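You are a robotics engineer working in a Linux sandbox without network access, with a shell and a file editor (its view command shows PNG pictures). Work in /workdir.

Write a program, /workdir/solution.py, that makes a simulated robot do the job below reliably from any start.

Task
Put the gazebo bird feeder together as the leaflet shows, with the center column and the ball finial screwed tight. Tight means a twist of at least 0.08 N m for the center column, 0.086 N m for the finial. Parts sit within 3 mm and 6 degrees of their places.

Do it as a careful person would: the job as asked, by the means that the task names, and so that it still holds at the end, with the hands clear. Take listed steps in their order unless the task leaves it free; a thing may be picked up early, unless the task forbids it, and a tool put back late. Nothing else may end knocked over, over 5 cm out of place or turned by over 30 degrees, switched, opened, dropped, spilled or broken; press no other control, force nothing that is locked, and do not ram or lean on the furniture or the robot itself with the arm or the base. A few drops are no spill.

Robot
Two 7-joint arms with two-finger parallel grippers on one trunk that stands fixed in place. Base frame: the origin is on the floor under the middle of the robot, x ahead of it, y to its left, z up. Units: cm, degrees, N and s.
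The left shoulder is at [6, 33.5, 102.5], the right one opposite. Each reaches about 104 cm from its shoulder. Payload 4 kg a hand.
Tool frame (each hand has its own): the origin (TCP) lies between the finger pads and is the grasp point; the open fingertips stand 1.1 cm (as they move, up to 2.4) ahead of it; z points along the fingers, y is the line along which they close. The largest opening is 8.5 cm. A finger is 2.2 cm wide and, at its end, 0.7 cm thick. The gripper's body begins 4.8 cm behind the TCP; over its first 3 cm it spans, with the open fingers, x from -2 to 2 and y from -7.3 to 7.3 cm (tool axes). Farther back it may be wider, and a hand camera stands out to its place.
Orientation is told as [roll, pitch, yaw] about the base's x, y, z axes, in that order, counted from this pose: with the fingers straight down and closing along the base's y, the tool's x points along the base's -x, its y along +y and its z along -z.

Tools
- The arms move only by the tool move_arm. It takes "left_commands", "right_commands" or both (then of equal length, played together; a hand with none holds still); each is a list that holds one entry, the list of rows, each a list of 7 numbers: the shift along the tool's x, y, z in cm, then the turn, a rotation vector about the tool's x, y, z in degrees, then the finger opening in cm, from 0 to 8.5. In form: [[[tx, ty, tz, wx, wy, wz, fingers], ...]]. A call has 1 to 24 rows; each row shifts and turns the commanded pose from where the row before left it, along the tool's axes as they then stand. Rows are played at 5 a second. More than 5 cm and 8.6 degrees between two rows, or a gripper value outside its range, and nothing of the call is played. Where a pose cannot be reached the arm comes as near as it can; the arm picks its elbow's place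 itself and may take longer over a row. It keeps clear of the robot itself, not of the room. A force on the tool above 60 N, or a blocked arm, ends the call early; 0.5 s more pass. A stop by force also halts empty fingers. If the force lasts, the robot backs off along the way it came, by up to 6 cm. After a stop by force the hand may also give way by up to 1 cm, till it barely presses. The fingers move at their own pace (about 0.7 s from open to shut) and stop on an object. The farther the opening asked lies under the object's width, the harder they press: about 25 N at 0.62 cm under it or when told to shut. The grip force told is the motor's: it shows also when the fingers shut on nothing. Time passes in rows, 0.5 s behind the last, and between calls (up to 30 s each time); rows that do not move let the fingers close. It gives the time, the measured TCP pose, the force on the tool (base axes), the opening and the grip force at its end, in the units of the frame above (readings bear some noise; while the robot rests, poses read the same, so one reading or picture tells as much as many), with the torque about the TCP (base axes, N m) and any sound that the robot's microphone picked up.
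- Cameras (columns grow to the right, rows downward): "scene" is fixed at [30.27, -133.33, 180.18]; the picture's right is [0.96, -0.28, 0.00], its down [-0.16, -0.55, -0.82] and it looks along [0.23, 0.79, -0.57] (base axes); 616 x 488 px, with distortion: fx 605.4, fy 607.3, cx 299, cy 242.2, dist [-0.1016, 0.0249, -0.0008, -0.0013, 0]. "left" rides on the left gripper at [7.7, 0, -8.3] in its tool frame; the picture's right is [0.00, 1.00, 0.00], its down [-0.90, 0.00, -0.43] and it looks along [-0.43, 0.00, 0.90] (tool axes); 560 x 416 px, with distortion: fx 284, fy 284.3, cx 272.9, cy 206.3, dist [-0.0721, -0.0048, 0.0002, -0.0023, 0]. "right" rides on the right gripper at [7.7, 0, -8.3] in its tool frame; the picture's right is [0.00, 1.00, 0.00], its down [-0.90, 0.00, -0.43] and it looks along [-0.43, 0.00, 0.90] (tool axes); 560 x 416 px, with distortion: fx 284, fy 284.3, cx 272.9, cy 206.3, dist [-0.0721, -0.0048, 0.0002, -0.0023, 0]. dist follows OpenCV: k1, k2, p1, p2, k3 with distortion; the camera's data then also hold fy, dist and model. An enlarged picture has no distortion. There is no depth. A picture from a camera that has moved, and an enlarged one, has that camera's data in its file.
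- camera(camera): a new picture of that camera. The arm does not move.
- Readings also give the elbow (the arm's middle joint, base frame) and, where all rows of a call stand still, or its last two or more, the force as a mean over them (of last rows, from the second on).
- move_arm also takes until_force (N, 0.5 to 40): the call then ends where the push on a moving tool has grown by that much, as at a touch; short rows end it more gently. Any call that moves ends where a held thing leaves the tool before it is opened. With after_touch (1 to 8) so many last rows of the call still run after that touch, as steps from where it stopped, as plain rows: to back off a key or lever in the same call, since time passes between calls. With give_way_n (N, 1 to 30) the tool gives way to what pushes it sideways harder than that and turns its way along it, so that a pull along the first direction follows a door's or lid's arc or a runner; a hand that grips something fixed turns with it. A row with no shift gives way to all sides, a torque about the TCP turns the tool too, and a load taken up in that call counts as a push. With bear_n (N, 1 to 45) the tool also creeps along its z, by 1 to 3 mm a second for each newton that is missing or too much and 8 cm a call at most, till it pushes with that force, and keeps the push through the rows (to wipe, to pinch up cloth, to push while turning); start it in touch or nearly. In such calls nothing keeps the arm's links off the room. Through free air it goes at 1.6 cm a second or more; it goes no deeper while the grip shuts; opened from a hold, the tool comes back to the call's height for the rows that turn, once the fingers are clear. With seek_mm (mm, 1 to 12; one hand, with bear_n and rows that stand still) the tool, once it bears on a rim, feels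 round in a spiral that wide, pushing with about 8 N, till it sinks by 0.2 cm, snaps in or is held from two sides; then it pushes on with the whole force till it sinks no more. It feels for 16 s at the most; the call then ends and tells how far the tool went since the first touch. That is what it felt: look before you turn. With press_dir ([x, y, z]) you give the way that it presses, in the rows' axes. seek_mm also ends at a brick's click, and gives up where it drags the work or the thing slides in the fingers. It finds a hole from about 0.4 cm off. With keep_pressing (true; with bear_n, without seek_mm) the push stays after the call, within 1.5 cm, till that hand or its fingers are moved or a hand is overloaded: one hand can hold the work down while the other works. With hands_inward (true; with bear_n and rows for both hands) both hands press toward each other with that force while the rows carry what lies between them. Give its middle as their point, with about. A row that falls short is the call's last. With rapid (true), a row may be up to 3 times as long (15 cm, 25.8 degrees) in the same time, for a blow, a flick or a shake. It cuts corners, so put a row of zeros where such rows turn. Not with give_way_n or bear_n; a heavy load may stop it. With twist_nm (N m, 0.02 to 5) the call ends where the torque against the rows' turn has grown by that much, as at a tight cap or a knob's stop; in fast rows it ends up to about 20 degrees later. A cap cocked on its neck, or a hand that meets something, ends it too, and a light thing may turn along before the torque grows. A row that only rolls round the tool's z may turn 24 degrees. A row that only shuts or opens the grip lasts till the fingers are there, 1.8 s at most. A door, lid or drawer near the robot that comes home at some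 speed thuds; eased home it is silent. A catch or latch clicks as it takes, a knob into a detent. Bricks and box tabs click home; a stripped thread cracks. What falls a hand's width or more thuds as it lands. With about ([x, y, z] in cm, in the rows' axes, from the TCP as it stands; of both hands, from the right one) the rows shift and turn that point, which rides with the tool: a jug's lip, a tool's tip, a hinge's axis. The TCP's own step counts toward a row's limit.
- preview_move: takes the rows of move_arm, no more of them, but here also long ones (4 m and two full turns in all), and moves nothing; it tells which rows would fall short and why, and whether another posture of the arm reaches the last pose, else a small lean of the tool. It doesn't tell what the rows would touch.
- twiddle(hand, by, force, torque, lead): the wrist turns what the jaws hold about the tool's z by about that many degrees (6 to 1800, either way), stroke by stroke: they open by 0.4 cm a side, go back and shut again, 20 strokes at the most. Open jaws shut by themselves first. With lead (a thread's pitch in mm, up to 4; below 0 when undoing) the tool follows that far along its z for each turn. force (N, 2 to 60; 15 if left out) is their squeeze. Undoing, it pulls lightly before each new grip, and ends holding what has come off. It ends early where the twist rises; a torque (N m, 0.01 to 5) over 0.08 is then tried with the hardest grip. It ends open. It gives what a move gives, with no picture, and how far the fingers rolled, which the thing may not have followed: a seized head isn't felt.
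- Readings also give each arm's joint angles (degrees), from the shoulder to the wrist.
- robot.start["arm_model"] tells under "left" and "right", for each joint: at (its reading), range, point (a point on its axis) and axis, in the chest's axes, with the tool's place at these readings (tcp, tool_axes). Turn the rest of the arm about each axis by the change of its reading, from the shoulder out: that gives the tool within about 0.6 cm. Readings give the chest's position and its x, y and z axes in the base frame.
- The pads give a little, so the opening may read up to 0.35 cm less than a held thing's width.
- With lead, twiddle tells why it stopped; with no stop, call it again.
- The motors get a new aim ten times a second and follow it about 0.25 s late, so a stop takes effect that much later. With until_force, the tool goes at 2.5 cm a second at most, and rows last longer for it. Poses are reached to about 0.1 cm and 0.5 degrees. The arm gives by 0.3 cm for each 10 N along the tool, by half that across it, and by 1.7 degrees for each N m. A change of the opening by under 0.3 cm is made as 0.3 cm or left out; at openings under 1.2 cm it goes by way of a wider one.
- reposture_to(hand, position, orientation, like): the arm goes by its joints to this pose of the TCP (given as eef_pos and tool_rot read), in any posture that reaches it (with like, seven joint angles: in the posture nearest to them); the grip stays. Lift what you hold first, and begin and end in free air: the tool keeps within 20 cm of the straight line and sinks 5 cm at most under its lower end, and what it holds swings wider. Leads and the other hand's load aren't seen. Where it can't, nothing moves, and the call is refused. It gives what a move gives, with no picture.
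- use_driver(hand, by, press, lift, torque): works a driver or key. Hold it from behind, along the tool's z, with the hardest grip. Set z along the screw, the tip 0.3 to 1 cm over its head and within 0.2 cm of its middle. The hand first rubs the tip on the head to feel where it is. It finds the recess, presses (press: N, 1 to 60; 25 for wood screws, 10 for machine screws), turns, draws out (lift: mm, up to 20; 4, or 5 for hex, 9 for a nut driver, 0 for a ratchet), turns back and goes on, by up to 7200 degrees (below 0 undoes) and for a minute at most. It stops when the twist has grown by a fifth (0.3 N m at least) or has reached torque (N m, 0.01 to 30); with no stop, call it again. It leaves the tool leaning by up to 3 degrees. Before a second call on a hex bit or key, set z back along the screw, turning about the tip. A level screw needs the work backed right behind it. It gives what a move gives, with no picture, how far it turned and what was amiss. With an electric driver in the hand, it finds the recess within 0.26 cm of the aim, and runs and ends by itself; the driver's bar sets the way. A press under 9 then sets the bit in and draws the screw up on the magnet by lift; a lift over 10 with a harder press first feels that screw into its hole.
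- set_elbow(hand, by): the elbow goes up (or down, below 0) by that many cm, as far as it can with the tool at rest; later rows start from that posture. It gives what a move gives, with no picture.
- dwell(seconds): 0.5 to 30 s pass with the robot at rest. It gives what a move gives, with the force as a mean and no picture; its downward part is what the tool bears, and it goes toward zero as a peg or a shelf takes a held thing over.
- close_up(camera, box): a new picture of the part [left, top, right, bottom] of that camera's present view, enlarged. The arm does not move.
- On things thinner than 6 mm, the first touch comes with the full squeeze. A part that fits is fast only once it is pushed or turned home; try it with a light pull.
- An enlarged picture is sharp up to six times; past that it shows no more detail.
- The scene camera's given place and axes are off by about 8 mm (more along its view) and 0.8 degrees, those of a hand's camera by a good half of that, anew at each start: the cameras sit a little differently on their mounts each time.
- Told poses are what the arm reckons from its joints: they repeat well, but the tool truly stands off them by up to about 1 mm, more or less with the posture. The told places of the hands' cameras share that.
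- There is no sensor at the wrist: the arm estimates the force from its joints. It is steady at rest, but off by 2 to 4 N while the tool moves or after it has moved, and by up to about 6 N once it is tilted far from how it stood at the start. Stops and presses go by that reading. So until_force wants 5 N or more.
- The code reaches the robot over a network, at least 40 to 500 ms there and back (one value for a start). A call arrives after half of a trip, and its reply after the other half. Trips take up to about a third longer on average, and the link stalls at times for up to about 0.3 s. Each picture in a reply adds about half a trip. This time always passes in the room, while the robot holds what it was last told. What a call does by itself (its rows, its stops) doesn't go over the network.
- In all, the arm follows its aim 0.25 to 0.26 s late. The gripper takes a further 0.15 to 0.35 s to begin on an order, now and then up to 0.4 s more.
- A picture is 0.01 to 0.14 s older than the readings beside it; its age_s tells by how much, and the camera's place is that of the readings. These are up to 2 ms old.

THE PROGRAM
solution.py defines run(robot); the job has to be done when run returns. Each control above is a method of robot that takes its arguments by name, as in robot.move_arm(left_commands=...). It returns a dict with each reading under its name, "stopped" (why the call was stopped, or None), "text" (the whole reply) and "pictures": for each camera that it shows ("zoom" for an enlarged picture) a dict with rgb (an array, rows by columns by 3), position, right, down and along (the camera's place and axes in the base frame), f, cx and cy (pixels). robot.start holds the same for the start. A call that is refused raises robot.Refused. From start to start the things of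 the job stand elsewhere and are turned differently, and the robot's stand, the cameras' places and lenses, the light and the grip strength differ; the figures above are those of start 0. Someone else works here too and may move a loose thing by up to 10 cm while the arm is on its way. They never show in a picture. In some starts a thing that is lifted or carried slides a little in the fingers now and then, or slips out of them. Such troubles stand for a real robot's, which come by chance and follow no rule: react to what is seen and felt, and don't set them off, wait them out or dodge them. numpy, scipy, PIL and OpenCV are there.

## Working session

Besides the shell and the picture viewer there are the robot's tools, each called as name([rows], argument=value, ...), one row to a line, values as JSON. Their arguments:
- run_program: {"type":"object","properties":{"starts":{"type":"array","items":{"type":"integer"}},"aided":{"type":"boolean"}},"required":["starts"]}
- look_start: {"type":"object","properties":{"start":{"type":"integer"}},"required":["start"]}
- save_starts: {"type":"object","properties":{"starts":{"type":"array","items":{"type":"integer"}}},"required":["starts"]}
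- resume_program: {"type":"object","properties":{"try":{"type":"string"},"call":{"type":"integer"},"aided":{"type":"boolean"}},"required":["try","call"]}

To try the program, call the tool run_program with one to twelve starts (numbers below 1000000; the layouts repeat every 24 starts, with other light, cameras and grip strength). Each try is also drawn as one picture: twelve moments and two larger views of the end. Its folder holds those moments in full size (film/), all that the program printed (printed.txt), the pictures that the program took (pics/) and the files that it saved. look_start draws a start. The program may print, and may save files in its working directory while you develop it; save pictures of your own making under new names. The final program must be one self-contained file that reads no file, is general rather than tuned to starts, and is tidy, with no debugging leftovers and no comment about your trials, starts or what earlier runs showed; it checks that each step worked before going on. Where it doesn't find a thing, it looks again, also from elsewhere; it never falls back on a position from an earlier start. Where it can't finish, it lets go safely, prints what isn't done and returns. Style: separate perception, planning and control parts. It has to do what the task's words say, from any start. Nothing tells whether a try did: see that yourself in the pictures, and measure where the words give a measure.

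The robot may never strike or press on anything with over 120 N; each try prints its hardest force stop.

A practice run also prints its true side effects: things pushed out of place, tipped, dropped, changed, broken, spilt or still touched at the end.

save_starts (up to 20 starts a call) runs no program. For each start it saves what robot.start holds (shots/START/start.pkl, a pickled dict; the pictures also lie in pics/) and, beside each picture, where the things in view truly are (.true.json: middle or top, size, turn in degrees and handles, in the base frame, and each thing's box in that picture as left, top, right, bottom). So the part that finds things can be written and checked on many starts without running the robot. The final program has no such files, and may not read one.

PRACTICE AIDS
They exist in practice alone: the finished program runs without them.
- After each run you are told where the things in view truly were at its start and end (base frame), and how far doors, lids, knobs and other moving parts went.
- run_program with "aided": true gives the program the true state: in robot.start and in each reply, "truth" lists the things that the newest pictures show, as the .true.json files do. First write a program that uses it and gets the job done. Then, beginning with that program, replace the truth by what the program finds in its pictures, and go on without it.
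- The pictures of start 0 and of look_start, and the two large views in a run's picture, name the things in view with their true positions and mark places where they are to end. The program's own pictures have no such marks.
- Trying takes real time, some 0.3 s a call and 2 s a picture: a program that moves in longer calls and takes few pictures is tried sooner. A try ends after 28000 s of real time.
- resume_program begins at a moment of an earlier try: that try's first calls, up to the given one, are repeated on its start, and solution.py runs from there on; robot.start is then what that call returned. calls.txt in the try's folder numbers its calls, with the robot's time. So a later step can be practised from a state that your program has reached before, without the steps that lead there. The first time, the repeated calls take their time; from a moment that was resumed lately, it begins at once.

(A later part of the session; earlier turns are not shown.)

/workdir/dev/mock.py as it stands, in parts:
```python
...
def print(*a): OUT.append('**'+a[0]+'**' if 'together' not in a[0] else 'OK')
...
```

run_program(starts=[164,166,168,169,170,171,172,173])

```text
start 164: the program ran to its end; ended at 1831 s after 936 calls; force stops 0; side effects: none; picture: runs/053_start164/film.png
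truly, at the start (base frame, cm): feeder base middle [75.1, 4.4, 75.3], turned -93.0 degrees; gazebo post middle [54.3, 28.9, 80.0], turned -86.0 degrees; gazebo post middle [54.5, 24.5, 80.0], turned -86.0 degrees; gazebo post middle [54.8, 20.1, 80.0], turned -86.0 degrees; shingle roof middle [76.9, 31.2, 78.7], turned -102.0 degrees; gazebo post middle [58.5, 29.2, 80.0], turned -86.0 degrees; gazebo post middle [58.7, 24.8, 80.0], turned -86.0 degrees; gazebo post middle [59.0, 20.4, 80.0], turned -86.0 degrees; eave ring middle [71.6, -41.1, 74.7], turned 57.0 degrees; seed tube middle [71.0, -14.6, 78.8], turned -75.0 degrees; gazebo railing middle [53.3, -11.0, 77.3], turned -85.0 degrees; gazebo railing middle [53.8, -17.1, 77.3], turned -85.0 degrees; gazebo railing middle [54.4, -23.3, 77.3], turned -85.0 degrees; gazebo railing middle [57.7, -10.6, 77.3], turned -85.0 degrees; gazebo railing middle [58.2, -16.7, 77.3], turned -85.0 degrees; gazebo railing middle [58.8, -22.9, 77.3], turned -85.0 degrees
truly, at the end (base frame, cm): feeder base middle [63.2, 4.4, 75.3], turned -47.0 degrees; gazebo post middle [68.0, -0.9, 80.6], turned 132.0 degrees; gazebo post middle [65.3, 11.3, 80.6], turned 132.0 degrees; gazebo post middle [70.2, 6.0, 80.6], turned 102.0 degrees; shingle roof middle [63.1, 4.3, 90.1], turned 73.0 degrees; gazebo post middle [58.3, 9.7, 80.6], turned 88.0 degrees; gazebo post middle [61.1, -2.5, 80.6], turned 148.0 degrees; gazebo post middle [56.1, 2.7, 80.6], turned 117.0 degrees; eave ring middle [63.1, 4.4, 85.5], turned -47.0 degrees; seed tube middle [63.2, 4.4, 80.0], turned 146.0 degrees; gazebo railing middle [69.2, 2.6, 77.9], turned -107.0 degrees; gazebo railing middle [57.2, 6.2, 77.9], turned -107.0 degrees; gazebo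 railing middle [58.6, 0.1, 77.9], turned 133.0 degrees; gazebo railing middle [61.7, 10.5, 77.9], turned 13.0 degrees; gazebo railing middle [67.7, 8.7, 77.9], turned 133.0 degrees; gazebo railing middle [64.6, -1.7, 77.9], turned 13.0 degrees
The bird feeder is put together.

start 166: the program ran to its end; ended at 2245 s after 1080 calls; force stops 0; side effects: none; picture: runs/053_start166/film.png
truly, at the start (base frame, cm): feeder base middle [65.9, 6.5, 75.3], turned -5.0 degrees; gazebo post middle [55.6, 30.2, 80.0], turned -70.0 degrees; gazebo post middle [57.1, 26.0, 80.0], turned -70.0 degrees; gazebo post middle [58.6, 21.9, 80.0], turned -70.0 degrees; shingle roof middle [81.5, 38.0, 78.7], turned -119.0 degrees; gazebo post middle [59.6, 31.6, 80.0], turned -70.0 degrees; gazebo post middle [61.1, 27.4, 80.0], turned -70.0 degrees; gazebo post middle [62.5, 23.3, 80.0], turned -70.0 degrees; eave ring middle [79.6, -32.7, 74.7], turned -131.0 degrees; seed tube middle [70.5, -9.6, 78.8], turned 28.0 degrees; gazebo railing middle [54.3, -13.0, 77.3], turned -95.0 degrees; gazebo railing middle [53.8, -19.2, 77.3], turned -95.0 degrees; gazebo railing middle [53.3, -25.4, 77.3], turned -95.0 degrees; gazebo railing middle [58.7, -13.4, 77.3], turned -95.0 degrees; gazebo railing middle [58.2, -19.6, 77.3], turned -95.0 degrees; gazebo railing middle [57.7, -25.8, 77.3], turned -95.0 degrees
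truly, at the end (base frame, cm): feeder base middle [64.3, 3.4, 75.3], turned 33.0 degrees; gazebo post middle [70.4, 7.3, 80.6], turned 122.0 degrees; gazebo post middle [57.9, 6.7, 80.6], turned 138.0 degrees; gazebo post middle [70.7, 0.1, 80.6], turned 152.0 degrees; shingle roof middle [64.3, 3.4, 90.1], turned 32.0 degrees; gazebo post middle [58.2, -0.4, 80.6], turned 122.0 degrees; gazebo post middle [64.6, -3.8, 80.6], turned -178.0 degrees; gazebo post middle [64.0, 10.6, 80.6], turned 93.0 degrees; eave ring middle [64.3, 3.3, 85.5], turned 32.0 degrees; seed tube middle [64.4, 3.4, 80.0], turned -122.0 degrees; gazebo railing middle [60.9, 8.7, 77.9], turned -147.0 degrees; gazebo railing middle [70.5, 3.7, 77.9], turned 93.0 degrees; gazebo railing middle [61.5, -2.1, 77.9], turned 153.0 degrees; gazebo railing middle [58.0, 3.1, 77.9], turned 93.0 degrees; gazebo railing middle [67.1, 9.0, 77.9], turned -27.0 degrees; gazebo railing middle [67.6, -1.9, 77.9], turned 33.0 degrees
Looking again, as the railing slipped out of the fingers.
The bird feeder is put together.

start 168: the program ran to its end; ended at 2016 s after 969 calls; force stops 0; side effects: none; picture: runs/053_start168/film.png
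truly, at the start (base frame, cm): feeder base middle [74.7, -1.3, 75.3], turned 176.0 degrees; gazebo post middle [54.4, 23.5, 80.0], turned -98.0 degrees; gazebo post middle [53.8, 19.1, 80.0], turned -98.0 degrees; gazebo post middle [53.2, 14.7, 80.0], turned -98.0 degrees; shingle roof middle [73.4, 36.1, 78.7], turned -88.0 degrees; gazebo post middle [58.6, 22.9, 80.0], turned -98.0 degrees; gazebo post middle [58.0, 18.5, 80.0], turned -98.0 degrees; gazebo post middle [57.4, 14.2, 80.0], turned -98.0 degrees; eave ring middle [76.8, -27.2, 74.7], turned 37.0 degrees; seed tube middle [74.1, 13.5, 78.8], turned 118.0 degrees; gazebo railing middle [55.1, -10.7, 77.3], turned -86.0 degrees; gazebo railing middle [55.5, -16.9, 77.3], turned -86.0 degrees; gazebo railing middle [55.9, -23.1, 77.3], turned -86.0 degrees; gazebo railing middle [59.5, -10.4, 77.3], turned -86.0 degrees; gazebo railing middle [59.9, -16.6, 77.3], turned -86.0 degrees; gazebo railing middle [60.3, -22.8, 77.3], turned -86.0 degrees
truly, at the end (base frame, cm): feeder base middle [69.7, -1.0, 75.3], turned -90.0 degrees; gazebo post middle [75.9, -4.7, 80.6], turned 174.0 degrees; gazebo post middle [63.5, 2.6, 80.6], turned 149.0 degrees; gazebo post middle [63.4, -4.6, 80.6], turned 120.0 degrees; shingle roof middle [69.6, -1.0, 90.1], turned -150.0 degrees; gazebo post middle [69.6, -8.2, 80.6], turned 165.0 degrees; gazebo post middle [75.9, 2.5, 80.6], turned 104.0 degrees; gazebo post middle [69.7, 6.2, 80.6], turned 180.0 degrees; eave ring middle [69.7, -1.1, 85.5], turned -30.0 degrees; seed tube middle [69.6, -1.1, 80.0], turned 27.0 degrees; gazebo railing middle [75.9, -1.0, 77.9], turned -90.0 degrees; gazebo railing middle [66.5, 4.4, 77.9], turned -150.0 degrees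; gazebo railing middle [72.8, 4.4, 77.9], turned 150.0 degrees; gazebo railing middle [63.4, -1.0, 77.9], turned -90.0 degrees; gazebo railing middle [72.8, -6.4, 77.9], turned -150.0 degrees; gazebo railing middle [66.5, -6.4, 77.9], turned 150.0 degrees
The bird feeder is put together.

start 169: the program ran to its end; ended at 1882 s after 958 calls; force stops 0; side effects: none; picture: runs/053_start169/film.png
truly, at the start (base frame, cm): feeder base middle [76.0, -10.3, 75.3], turned -173.0 degrees; gazebo post middle [53.2, 19.4, 80.0], turned -93.0 degrees; gazebo post middle [52.9, 15.0, 80.0], turned -93.0 degrees; gazebo post middle [52.7, 10.6, 80.0], turned -93.0 degrees; shingle roof middle [76.3, 20.5, 78.7], turned 20.0 degrees; gazebo post middle [57.4, 19.1, 80.0], turned -93.0 degrees; gazebo post middle [57.1, 14.7, 80.0], turned -93.0 degrees; gazebo post middle [56.9, 10.3, 80.0], turned -93.0 degrees; eave ring middle [68.3, -48.5, 74.7], turned -15.0 degrees; seed tube middle [70.2, -33.7, 78.8], turned -8.0 degrees; gazebo railing middle [55.9, -17.2, 77.3], turned -103.0 degrees; gazebo railing middle [54.6, -23.2, 77.3], turned -103.0 degrees; gazebo railing middle [53.2, -29.3, 77.3], turned -103.0 degrees; gazebo railing middle [60.2, -18.2, 77.3], turned -103.0 degrees; gazebo railing middle [58.9, -24.2, 77.3], turned -103.0 degrees; gazebo railing middle [57.5, -30.3, 77.3], turned -103.0 degrees
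truly, at the end (base frame, cm): feeder base middle [67.4, -2.1, 75.3], turned -89.0 degrees; gazebo post middle [67.3, 5.1, 80.6], turned 151.0 degrees; gazebo post middle [73.7, -5.6, 80.6], turned 136.0 degrees; gazebo post middle [61.2, -5.8, 80.6], turned 122.0 degrees; shingle roof middle [67.3, -2.1, 90.1], turned -90.0 degrees; gazebo post middle [67.5, -9.3, 80.6], turned 165.0 degrees; gazebo post middle [61.0, 1.4, 80.6], turned 154.0 degrees; gazebo post middle [73.6, 1.6, 80.6], turned 121.0 degrees; eave ring middle [67.4, -2.1, 85.5], turned 151.0 degrees; seed tube middle [67.3, -2.1, 80.0], turned -107.0 degrees; gazebo railing middle [61.1, -2.3, 77.9], turned -89.0 degrees; gazebo railing middle [73.6, -2.0, 77.9], turned -89.0 degrees; gazebo railing middle [64.4, -7.6, 77.9], turned 151.0 degrees; gazebo railing middle [70.4, 3.4, 77.9], turned 151.0 degrees; gazebo railing middle [64.1, 3.2, 77.9], turned 31.0 degrees; gazebo railing middle [70.6, -7.5, 77.9], turned 31.0 degrees
The bird feeder is put together.

start 170: the program ran to its end; ended at 1767 s after 924 calls; force stops 0; side effects: none; picture: runs/053_start170/film.png
truly, at the start (base frame, cm): feeder base middle [70.8, 5.5, 75.3], turned -90.0 degrees; gazebo post middle [58.3, 31.5, 80.0], turned -109.0 degrees; gazebo post middle [56.9, 27.3, 80.0], turned -109.0 degrees; gazebo post middle [55.5, 23.2, 80.0], turned -109.0 degrees; shingle roof middle [79.7, 29.6, 78.7], turned 1.0 degrees; gazebo post middle [62.3, 30.1, 80.0], turned -109.0 degrees; gazebo post middle [60.9, 26.0, 80.0], turned -109.0 degrees; gazebo post middle [59.5, 21.8, 80.0], turned -109.0 degrees; eave ring middle [77.0, -32.6, 74.7], turned 169.0 degrees; seed tube middle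 [73.2, -12.5, 78.8], turned -176.0 degrees; gazebo railing middle [56.0, -18.6, 77.3], turned -82.0 degrees; gazebo railing middle [56.8, -24.7, 77.3], turned -82.0 degrees; gazebo railing middle [57.7, -30.9, 77.3], turned -82.0 degrees; gazebo railing middle [60.4, -18.0, 77.3], turned -82.0 degrees; gazebo railing middle [61.2, -24.1, 77.3], turned -82.0 degrees; gazebo railing middle [62.1, -30.2, 77.3], turned -82.0 degrees
truly, at the end (base frame, cm): feeder base middle [65.2, -1.2, 75.3], turned 147.0 degrees; gazebo post middle [65.6, 6.0, 80.6], turned -78.0 degrees; gazebo post middle [59.1, 2.7, 80.6], turned -33.0 degrees; gazebo post middle [71.6, 2.1, 80.6], turned -93.0 degrees; shingle roof middle [65.2, -1.2, 90.1], turned 27.0 degrees; gazebo post middle [64.8, -8.4, 80.6], turned -108.0 degrees; gazebo post middle [71.3, -5.1, 80.6], turned -63.0 degrees; gazebo post middle [58.8, -4.5, 80.6], turned -63.0 degrees; eave ring middle [65.1, -1.2, 85.5], turned 147.0 degrees; seed tube middle [65.2, -1.3, 80.0], turned -132.0 degrees; gazebo railing middle [58.9, -1.0, 77.9], turned 88.0 degrees; gazebo railing middle [62.3, 4.3, 77.9], turned 27.0 degrees; gazebo railing middle [68.1, -6.7, 77.9], turned -153.0 degrees; gazebo railing middle [68.5, 4.1, 77.9], turned -33.0 degrees; gazebo railing middle [61.8, -6.5, 77.9], turned -33.0 degrees; gazebo railing middle [71.4, -1.5, 77.9], turned -93.0 degrees
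The bird feeder is put together.

start 171: the program ran to its end; ended at 2324 s after 1157 calls; force stops 0; side effects: none; picture: runs/053_start171/film.png
truly, at the start (base frame, cm): feeder base middle [68.1, 0.2, 75.3], turned -94.0 degrees; gazebo post middle [56.6, 29.1, 80.0], turned -96.0 degrees; gazebo post middle [56.1, 24.8, 80.0], turned -96.0 degrees; gazebo post middle [55.7, 20.4, 80.0], turned -96.0 degrees; shingle roof middle [76.4, 24.5, 78.7], turned 2.0 degrees; gazebo post middle [60.8, 28.7, 80.0], turned -96.0 degrees; gazebo post middle [60.3, 24.3, 80.0], turned -96.0 degrees; gazebo post middle [59.9, 20.0, 80.0], turned -96.0 degrees; eave ring middle [77.8, -33.6, 74.7], turned 161.0 degrees; seed tube middle [84.0, -17.6, 78.8], turned -40.0 degrees; gazebo railing middle [54.1, -18.6, 77.3], turned -98.0 degrees; gazebo railing middle [53.2, -24.7, 77.3], turned -98.0 degrees; gazebo railing middle [52.2, -30.8, 77.3], turned -98.0 degrees; gazebo railing middle [58.4, -19.2, 77.3], turned -98.0 degrees; gazebo railing middle [57.5, -25.3, 77.3], turned -98.0 degrees; gazebo railing middle [56.6, -31.5, 77.3], turned -98.0 degrees
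truly, at the end (base frame, cm): feeder base middle [63.4, -4.1, 75.3], turned 9.0 degrees; gazebo post middle [65.9, 2.6, 80.6], turned 173.0 degrees; gazebo post middle [58.8, 1.5, 80.6], turned 129.0 degrees; gazebo post middle [56.3, -5.2, 80.6], turned -171.0 degrees; shingle roof middle [63.4, -4.2, 90.1], turned -111.0 degrees; gazebo post middle [67.9, -9.7, 80.6], turned -156.0 degrees; gazebo post middle [70.5, -3.0, 80.6], turned 174.0 degrees; gazebo post middle [60.8, -10.8, 80.6], turned 173.0 degrees; eave ring middle [63.3, -4.1, 85.5], turned 9.0 degrees; seed tube middle [63.3, -4.1, 80.0], turned 59.0 degrees; gazebo railing middle [68.2, -0.1, 77.9], turned -51.0 degrees; gazebo railing middle [64.3, -10.3, 77.9], turned -170.0 degrees; gazebo railing middle [57.5, -1.9, 77.9], turned 69.0 degrees; gazebo railing middle [62.3, 2.1, 77.9], turned -171.0 degrees; gazebo railing middle [69.2, -6.3, 77.9], turned 69.0 degrees; gazebo railing middle [58.5, -8.1, 77.9], turned 129.0 degrees
Looking again, as the seed tube slipped out of the fingers.
Looking again, as the fingers did not close on the eave ring.
Looking again, as the eave ring slipped out of the fingers.
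The bird feeder is put together.

start 172: the program ran to its end; ended at 1776 s after 939 calls; force stops 0; side effects: none; picture: runs/053_start172/film.png
truly, at the start (base frame, cm): feeder base middle [73.2, 0.0, 75.3], turned -82.0 degrees; gazebo post middle [55.8, 26.7, 80.0], turned -103.0 degrees; gazebo post middle [54.9, 22.4, 80.0], turned -103.0 degrees; gazebo post middle [53.9, 18.1, 80.0], turned -103.0 degrees; shingle roof middle [76.6, 27.8, 78.7], turned 91.0 degrees; gazebo post middle [59.9, 25.7, 80.0], turned -103.0 degrees; gazebo post middle [59.0, 21.5, 80.0], turned -103.0 degrees; gazebo post middle [58.0, 17.2, 80.0], turned -103.0 degrees; eave ring middle [78.5, -26.7, 74.7], turned 174.0 degrees; seed tube middle [54.8, 7.8, 78.8], turned -76.0 degrees; gazebo railing middle [54.3, -13.3, 77.3], turned -87.0 degrees; gazebo railing middle [54.6, -19.5, 77.3], turned -87.0 degrees; gazebo railing middle [54.9, -25.7, 77.3], turned -87.0 degrees; gazebo railing middle [58.7, -13.1, 77.3], turned -87.0 degrees; gazebo railing middle [59.0, -19.3, 77.3], turned -87.0 degrees; gazebo railing middle [59.3, -25.5, 77.3], turned -87.0 degrees
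truly, at the end (base frame, cm): feeder base middle [63.8, 1.9, 75.3], turned -61.0 degrees; gazebo post middle [67.2, -4.4, 80.6], turned -152.0 degrees; gazebo post middle [67.6, 8.1, 80.6], turned 148.0 degrees; gazebo post middle [60.0, -4.2, 80.6], turned 179.0 degrees; shingle roof middle [63.8, 1.9, 90.1], turned -1.0 degrees; gazebo post middle [71.0, 1.7, 80.6], turned -152.0 degrees; gazebo post middle [56.5, 2.2, 80.6], turned 163.0 degrees; gazebo post middle [60.3, 8.3, 80.6], turned -151.0 degrees; eave ring middle [63.8, 2.0, 85.5], turned 118.0 degrees; seed tube middle [63.7, 1.9, 80.0], turned -148.0 degrees; gazebo railing middle [58.2, -1.1, 77.9], turned -61.0 degrees; gazebo railing middle [58.4, 5.2, 77.9], turned -121.0 degrees; gazebo railing middle [63.6, -4.3, 77.9], turned 179.0 degrees; gazebo railing middle [69.1, -1.3, 77.9], turned -121.0 degrees; gazebo railing middle [63.9, 8.2, 77.9], turned 179.0 degrees; gazebo railing middle [69.2, 5.0, 77.9], turned 119.0 degrees
The bird feeder is put together.

start 173: the program ran to its end; ended at 2058 s after 1038 calls; force stops 0; side effects: none; picture: runs/053_start173/film.png
truly, at the start (base frame, cm): feeder base middle [71.6, 5.1, 75.3], turned -1.0 degrees; gazebo post middle [53.6, 31.3, 80.0], turned -79.0 degrees; gazebo post middle [54.4, 27.0, 80.0], turned -79.0 degrees; gazebo post middle [55.2, 22.7, 80.0], turned -79.0 degrees; shingle roof middle [84.6, 35.6, 78.7], turned -50.0 degrees; gazebo post middle [57.7, 32.1, 80.0], turned -79.0 degrees; gazebo post middle [58.5, 27.8, 80.0], turned -79.0 degrees; gazebo post middle [59.4, 23.5, 80.0], turned -79.0 degrees; eave ring middle [73.8, -31.3, 74.7], turned 93.0 degrees; seed tube middle [77.6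, -15.4, 78.8], turned -160.0 degrees; gazebo railing middle [53.1, -13.8, 77.3], turned -76.0 degrees; gazebo railing middle [54.5, -19.8, 77.3], turned -76.0 degrees; gazebo railing middle [56.0, -25.8, 77.3], turned -76.0 degrees; gazebo railing middle [57.3, -12.8, 77.3], turned -76.0 degrees; gazebo railing middle [58.8, -18.8, 77.3], turned -76.0 degrees; gazebo railing middle [60.3, -24.8, 77.3], turned -76.0 degrees
truly, at the end (base frame, cm): feeder base middle [63.7, 0.5, 75.3], turned 32.0 degrees; gazebo post middle [69.8, 4.3, 80.6], turned 91.0 degrees; gazebo post middle [70.0, -2.9, 80.6], turned 92.0 degrees; gazebo post middle [57.4, 3.9, 80.6], turned 77.0 degrees; shingle roof middle [63.6, 0.5, 90.1], turned 92.0 degrees; gazebo post middle [63.9, -6.7, 80.6], turned 107.0 degrees; gazebo post middle [57.5, -3.3, 80.6], turned 108.0 degrees; gazebo post middle [63.5, 7.7, 80.6], turned 64.0 degrees; eave ring middle [63.7, 0.6, 85.5], turned -88.0 degrees; seed tube middle [63.7, 0.4, 80.0], turned 24.0 degrees; gazebo railing middle [67.0, -4.8, 77.9], turned -148.0 degrees; gazebo railing middle [66.6, 6.0, 77.9], turned 152.0 degrees; gazebo railing middle [60.8, -5.1, 77.9], turned -28.0 degrees; gazebo railing middle [60.4, 5.7, 77.9], turned -148.0 degrees; gazebo railing middle [70.0, 0.7, 77.9], turned 92.0 degrees; gazebo railing middle [57.4, 0.2, 77.9], turned 92.0 degrees
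Looking again, as the left hand's fingers met something.
The bird feeder is put together.
```

```bash
cd /workdir; for d in runs/053_*; do echo $d; grep "INSPECT \(finial\|center\)" $d/log.txt | awk '{printf "%s%s ", substr($2,1,1), ($2=="center")?$6:$5} END {print ""}'; grep "MISHAP" $d/log.txt; done; ls runs/053_start164/film; cat dev/sheet.py | head -20; cat mont.py | head
```

```text
runs/053_start164
c0.467] c0.182] c-0.011] c0.07] c0.044] f0.548] f0.375] f0.157] f0.063] f-0.03] f0.036] f-0.011] 
runs/053_start166
c0.513] c0.063] c0.085] c0.113] c0.104] f0.555] f0.346] f0.194] f0.082] f-0.018] f-0.074] f-0.048] 
!!! MISHAP the railing slipped out of the fingers | call 353
runs/053_start168
c0.439] c0.16] c0.047] c0.034] c0.019] c0.033] f0.555] f0.331] f0.144] f0.07] f-0.05] f-0.048] f-0.049] 
runs/053_start169
c0.498] c0.202] c0.065] c0.073] c0.07] f0.59] f0.428] f0.254] f0.064] f-0.009] f0.013] 
runs/053_start170
c0.509] c0.157] c0.038] c0.037] c-0.017] c0.008] f0.564] f0.399] f0.169] f0.087] f-0.014] f-0.027] f-0.01] 
runs/053_start171
c0.577] c0.298] c0.106] c0.048] c0.079] f0.545] f0.376] f0.199] f0.107] f0.008] f0.003] f0.039] 
!!! MISHAP the seed tube slipped out of the fingers | call 255
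!!! MISHAP the fingers did not close on the eave ring | call 771
!!! MISHAP the eave ring slipped out of the fingers | call 815
runs/053_start172
c0.146] c0.26] c-0.01] c0.011] c-0.019] c-0.009] f0.535] f0.294] f0.112] f0.025] f-0.083] f-0.047] f-0.056] 
runs/053_start173
c0.552] c0.281] c0.128] c0.126] c0.124] f0.601] f0.408] f0.217] f0.144] f0.084] f-0.0] f0.044] 
!!! MISHAP the left hand's fingers met something | call 68
00_0s.png
01_44s.png
02_87s.png
03_183s.png
04_287s.png
05_444s.png
06_622s.png
07_853s.png
08_1056s.png
09_1304s.png
10_1524s.png
11_1831s.png
# sheet.py batch i:k ... : raw view k of drop i
import sys,json,pickle,cv2,numpy as np
D=json.load(open('/workdir/dev/drops_%s.json'%sys.argv[1])); ims=[]
for a in sys.argv[2:]:
    i,k=map(int,a.split(':')); d=D[i]
    im=cv2.imdecode(pickle.load(open(f"/workdir/runs/{d['run']}/v{d['views'][k]:04d}.pkl",'rb'))['pic']['rgb'],-1)
    im=cv2.resize(im,(600,396),interpolation=cv2.INTER_AREA); cv2.putText(im,f"{i} {d['kind']}",(5,20),0,0.6,(255,0,0),2); ims.append(im)
while len(ims)%3: ims.append(0*ims[0])
cv2.imwrite('/workdir/m1.png',np.vstack([np.hstack(ims[i:i+3]) for i in range(0,len(ims),3)])[...,::-1])
import sys
from PIL import Image
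out=sys.argv[1]; cols=int(sys.argv[2]); scale=float(sys.argv[3]); rot=int(sys.argv[4])
ims=[Image.open(f).convert('RGB') for f in sys.argv[5:]]
ims=[m.rotate(rot).resize((int(m.width*scale),int(m.height*scale)),Image.LANCZOS) for m in ims]
W=max(m.width for m in ims);H=max(m.height for m in ims)
o=Image.new('RGB',(W*cols,H*((len(ims)+cols-1)//cols)))
for i,m in enumerate(ims): o.paste(m,((i%cols)*W,(i//cols)*H))
o.save(out)
```

```bash
cd /workdir; python3 -c "
from PIL import Image
print(Image.open('runs/053_start164/film/11_1831s.png').size, Image.open('runs/053_start164/film.png').size)"
cat > dev/ends.py <<'E'
# ends.py batch : last film frame of each run, cropped
import sys,glob
from PIL import Image,ImageDraw
ims=[]
for d in sorted(glob.glob(f'/workdir/runs/{sys.argv[1]}_*')):
    m=Image.open(d+'/film.png').convert('RGB'); W,H=m.size
    f=sorted(glob.glob(d+'/film/11_*'))
    if f: m=Image.open(f[0]).convert('RGB')
    W,H=m.size; m=m.crop((int(W*.3),int(H*.2),int(W*.85),int(H*.8))).resize((400,346),Image.LANCZOS); ImageDraw.Draw(m).text((4,4),d[14:],fill=(255,0,0)); ims.append(m)
o=Image.new('RGB',(1600,346*((len(ims)+3)//4)))
for i,m in enumerate(ims): o.paste(m,(i%4*400,i//4*346))
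o.save('/workdir/m1.png')
E
python3 dev/ends.py 053
```

```text
(640, 400) (1280, 1000)
```

View /workdir/m1.png

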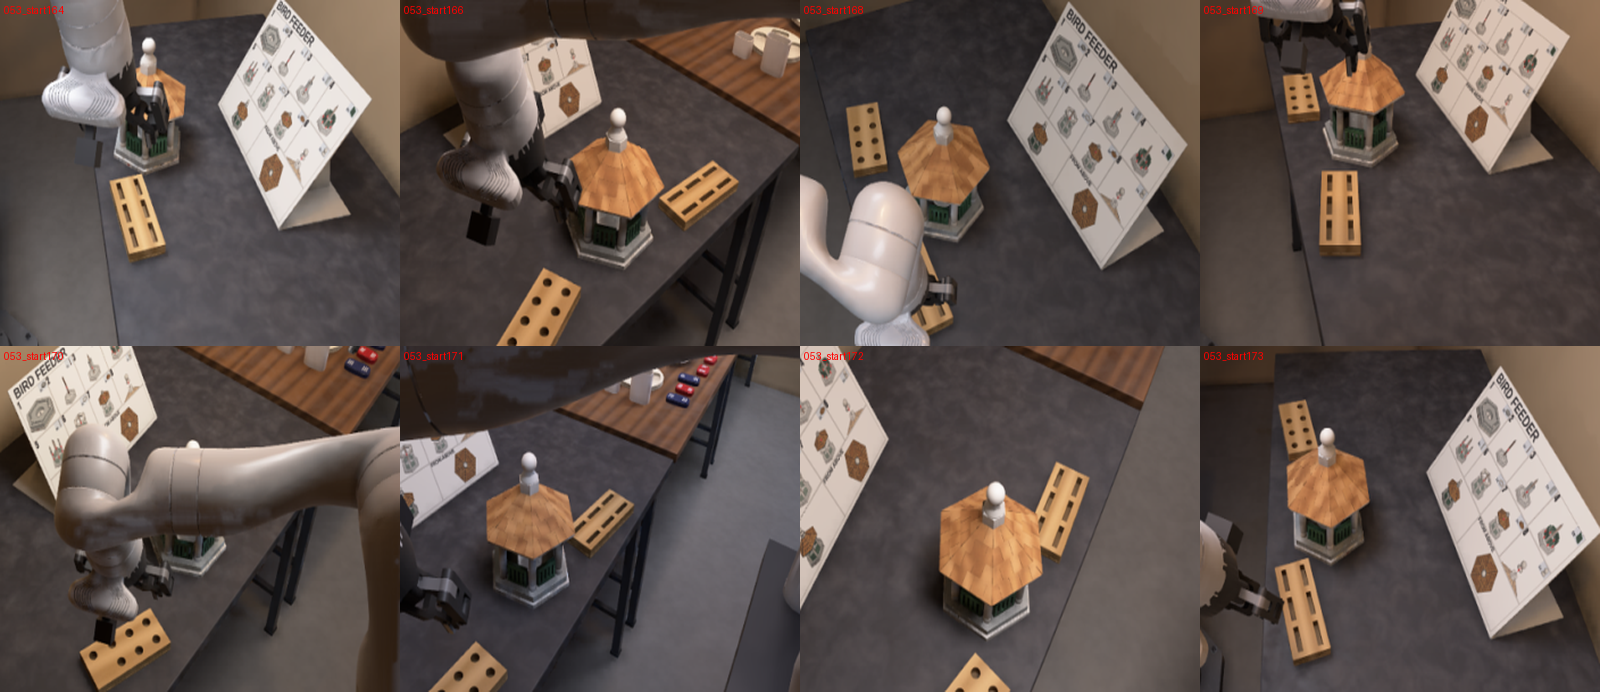

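```bash
cd /workdir; grep -n -B14 -A3 "MISHAP" runs/053_start173/log.txt | cut -c1-175; echo; grep -B12 -A2 "MISHAP the fingers did not" runs/053_start171/log.txt | cut -c1-175;  grep -B10 -A1 "MISHAP the eave ring slipped" runs/053_start171/log.txt | cut -c1-175
```

```text
103-56    r 6r [ 52.92 -40.96  96.73] -103/-14.8/1.4 F [1. 0. 0.] Tz -0.04 g 4.6 0 q [-25  27  -9  89 -12  65 -80] t 158.9  
104-57    r 6r [ 50.11 -37.99 109.99] -115/-24.8/-0.2 F [-1.  2.  2.] Tz -0.26 g 4.6 0 q [-31  16 -10  83 -22  80 -90] t 161.0  
105-58    r 1r [ 50.12 -37.92 110.02] -115/-24.8/-0.2 F [-1.  1.  2.] Tz -0.04 g 8.52 0 q [-31  16 -10  83 -22  80 -90] t 162.2  
106-59    l 8r [ 53.98  29.5  103.58] 73/-19.2/-13.7 F [ 0.  0. -2.] Tz 0.09 g 6.84 0 q [-17  22 -10  86 -21  70 -55] t 164.4  
107-60    l 8r [57.87 21.19 97.09] 27/-5.1/-19.1 F [-0.  1. -2.] Tz 0.28 g 6.84 0 q [ -9  31 -18  84 -11  61 -27] t 166.6  
108-61    l 8r [61.96 12.71 90.71] -18/9.3/-13.7 F [ 0.  0. -2.] Tz 0.03 g 6.84 0 q [ -1  42 -24  77   3  54   0] t 168.8  
109-62    l 8r [65.89  4.33 84.23] -61/14.8/0.2 F [-1. -0. -1.] Tz 0.2 g 6.84 0 q [  8  54 -30  67  19  51  27] t 171.2  
110-63    l set_elbow [65.88  4.37 84.23] -61/14.8/0.2 F [-0. -1.  0.] Tz 0.18 g 6.84 0 q [ 15  51 -12  68   1  50  38] t 172.8  [('left hand out of reach, approached as far a
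111-64    look l 355.2
112-  track base [71.69  5.01 73.89] yaw -0.7 lean [-0. -0.] moved [-0.06 -0.05 -0.02] [ 0. -0.  0.] sup ['0.98/347'] 
113-65    l 10r [66.35  3.18 79.84] -61/15.2/-0.1 F [-0.  0. -0.] Tz 0.16 g 6.84 0 q [ 16  56 -12  68   1  46  38] t 176.0  
114-66    l 4r [66.68  2.87 78.25] -61/15.2/0.0 F [ 0. -0.  3.] Tz 0.22 g 6.84 0 q [ 16  58 -12  67   1  44  38] t 177.3  
115-67    l 2r [67.06  2.97 78.07] -60/14.8/0.9 F [1. 2. 8.] Tz 0.25 g 6.96 4 q [ 17  58 -11  67   1  44  37] t 178.3  
116-68    l 2r [67.19  3.04 78.2 ] -61/15.2/0.7 F [-1.  2.  1.] Tz 0.16 g 6.8 2 q [ 16  58 -12  66   1  44  38] t 180.2 stopped in row 2 (left hand): FORCE 
117:!!! MISHAP the left hand's fingers met something | call 68
118-# recover | call 68 real 374
119-69    l 8r [66.39  4.67 84.92] -61/14.8/-0.3 F [ 0.  0. -2.] Tz -0.07 g 6.84 0 q [ 14  52 -13  66   1  52  39] t 182.4  
120-70    l 13r [ 66.44   4.63 105.9 ] -61/14.8/-0.3 F [ 1. -1. -2.] Tz 0.01 g 6.84 0 q [ 16  45 -13  40   0  84  36] t 185.6  

# approach right eave ring [ 77.86 -33.58  74.01] yaw 40.7 lean [0. 0.] pick 41/37.0/0.0 place [58.78 -9.04 87.41] -22/37.0/-0.0 cost 1.5 | call 761 real 1557
762    l 7r [ 48.14  24.06 106.28] 123/-29.9/-0.2 F [-0. -3. -1.] Tz -0.02 g 8.47 0 q [ 14   6  24 105 -34  61 -99] t 1517.0  
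763    l 7r [ 50.07  38.03 109.98] 115/-24.8/-0.1 F [-1. -2. -0.] Tz 0.0 g 8.47 0 q [  0  16  33  85 -34  85 -79] t 1519.0  
764    l set_elbow [ 50.08  37.96 109.98] 115/-24.8/-0.2 F [-0. -1. -0.] Tz -0.07 g 8.47 0 q [  1  16  33  85 -34  85 -79] t 1519.9  [('left hand out of reach, approached as f
765    r 7r [ 70.89 -28.94  86.1 ] 69/34.0/-0.5 F [ 0.  0. -1.] Tz 0.18 g 3.95 0 q [-20  54 -17  70 -25  54  94] t 1522.1  
766    r 7r [ 76.94 -42.63  82.46] 41/37.1/-0.1 F [-2.  0. -0.] Tz 0.0 g 3.95 0 q [-27  58 -12  68 -34  41  86] t 1524.8  
767    look r 414.4
  track eave ring [ 77.78 -33.68  73.97] yaw 40.9 lean [0. 0.] moved [-0.08 -0.1  -0.04] [ 0.  -0.   0.2] sup ['1.00/241'] 
768    r 10r [ 78.72 -41.17  78.57] 41/37.1/-0.1 F [-0.  1.  1.] Tz 0.15 g 3.95 0 q [-25  63 -13  66 -34  39  86] t 1528.5  
769    r 4r [ 79.73 -40.2   77.19] 41/37.0/-0.1 F [-2. -0.  0.] Tz 0.07 g 3.95 0 q [-24  65 -13  64 -34  38  86] t 1529.9  
770    r 2r [ 80.02 -39.96  76.64] 41/37.1/-0.1 F [ 0. -1.  1.] Tz 0.27 g 3.95 0 q [-23  66 -13  63 -34  38  86] t 1530.9  
771    r 1r [ 80.03 -39.97  76.69] 41/36.6/-0.1 F [-1. -2. -0.] Tz 0.18 g 1.75 0 q [-23  65 -12  62 -34  38  85] t 1532.0  
!!! MISHAP the fingers did not close on the eave ring | call 771
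# recover | call 771 real 1570
772    r 1r [ 80.02 -39.96  76.68] 41/36.6/-0.1 F [-1. -2. -0.] Tz 0.16 g 3.95 0 q [-23  65 -12  62 -34  38  85] t 1533.4  
807    r 7r [ 59.7  -42.5   96.54] -37/2.8/22.3 F [-0.  0.  1.] Tz 0.12 g 3.91 0 q [-14  30  11  87 -31  60   2] t 1605.3  
808    r 7r [ 64.47 -44.66  89.63] 5/21.0/16.1 F [-1. -0. -0.] Tz 0.19 g 3.91 0 q [-24  39  -1  86 -31  48  45] t 1607.4  
809    r 7r [ 69.31 -46.97  82.94] 41/29.9/-0.1 F [-0. -1. -1.] Tz 0.06 g 3.91 0 q [-33  52 -14  78 -25  42  84] t 1609.5  
810    look r 399.8
  track eave ring [ 69.34 -38.62  74.02] yaw 41.4 lean [0. 0.] moved [-0.08 -0.12 -0.05] [-0. -0. -0.] sup ['1.00/235'] 
811    r 10r [ 70.82 -45.53  78.86] 41/29.9/0.0 F [-0. -0.  2.] Tz 0.21 g 3.91 0 q [-31  56 -14  76 -25  38  84] t 1612.5  
812    r 4r [ 71.58 -44.94  77.33] 41/29.8/0.0 F [-1. -1.  0.] Tz 0.25 g 3.91 0 q [-29  58 -13  75 -26  37  84] t 1613.9  
813    r 2r [ 71.86 -44.76  76.82] 41/30.3/-0.1 F [ 1.  1. -1.] Tz 0.22 g 3.91 0 q [-30  59 -14  75 -26  36  85] t 1614.9  
814    r 1r [ 71.89 -44.75  76.74] 41/30.2/-0.1 F [ 0.  1. -0.] Tz 0.18 g 2.77 30 q [-29  59 -14  75 -26  36  85] t 1616.1  
815    r 7r [ 71.91 -44.83  80.31] 41/30.2/-0.1 F [ 2. -0. -1.] Tz 0.13 g 1.71 0 q [-29  55 -13  75 -26  40  83] t 1618.3 stopped in row 7 (right hand): the held thing left th
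!!! MISHAP the eave ring slipped out of the fingers | call 815
# recover | call 815 real 1637
```

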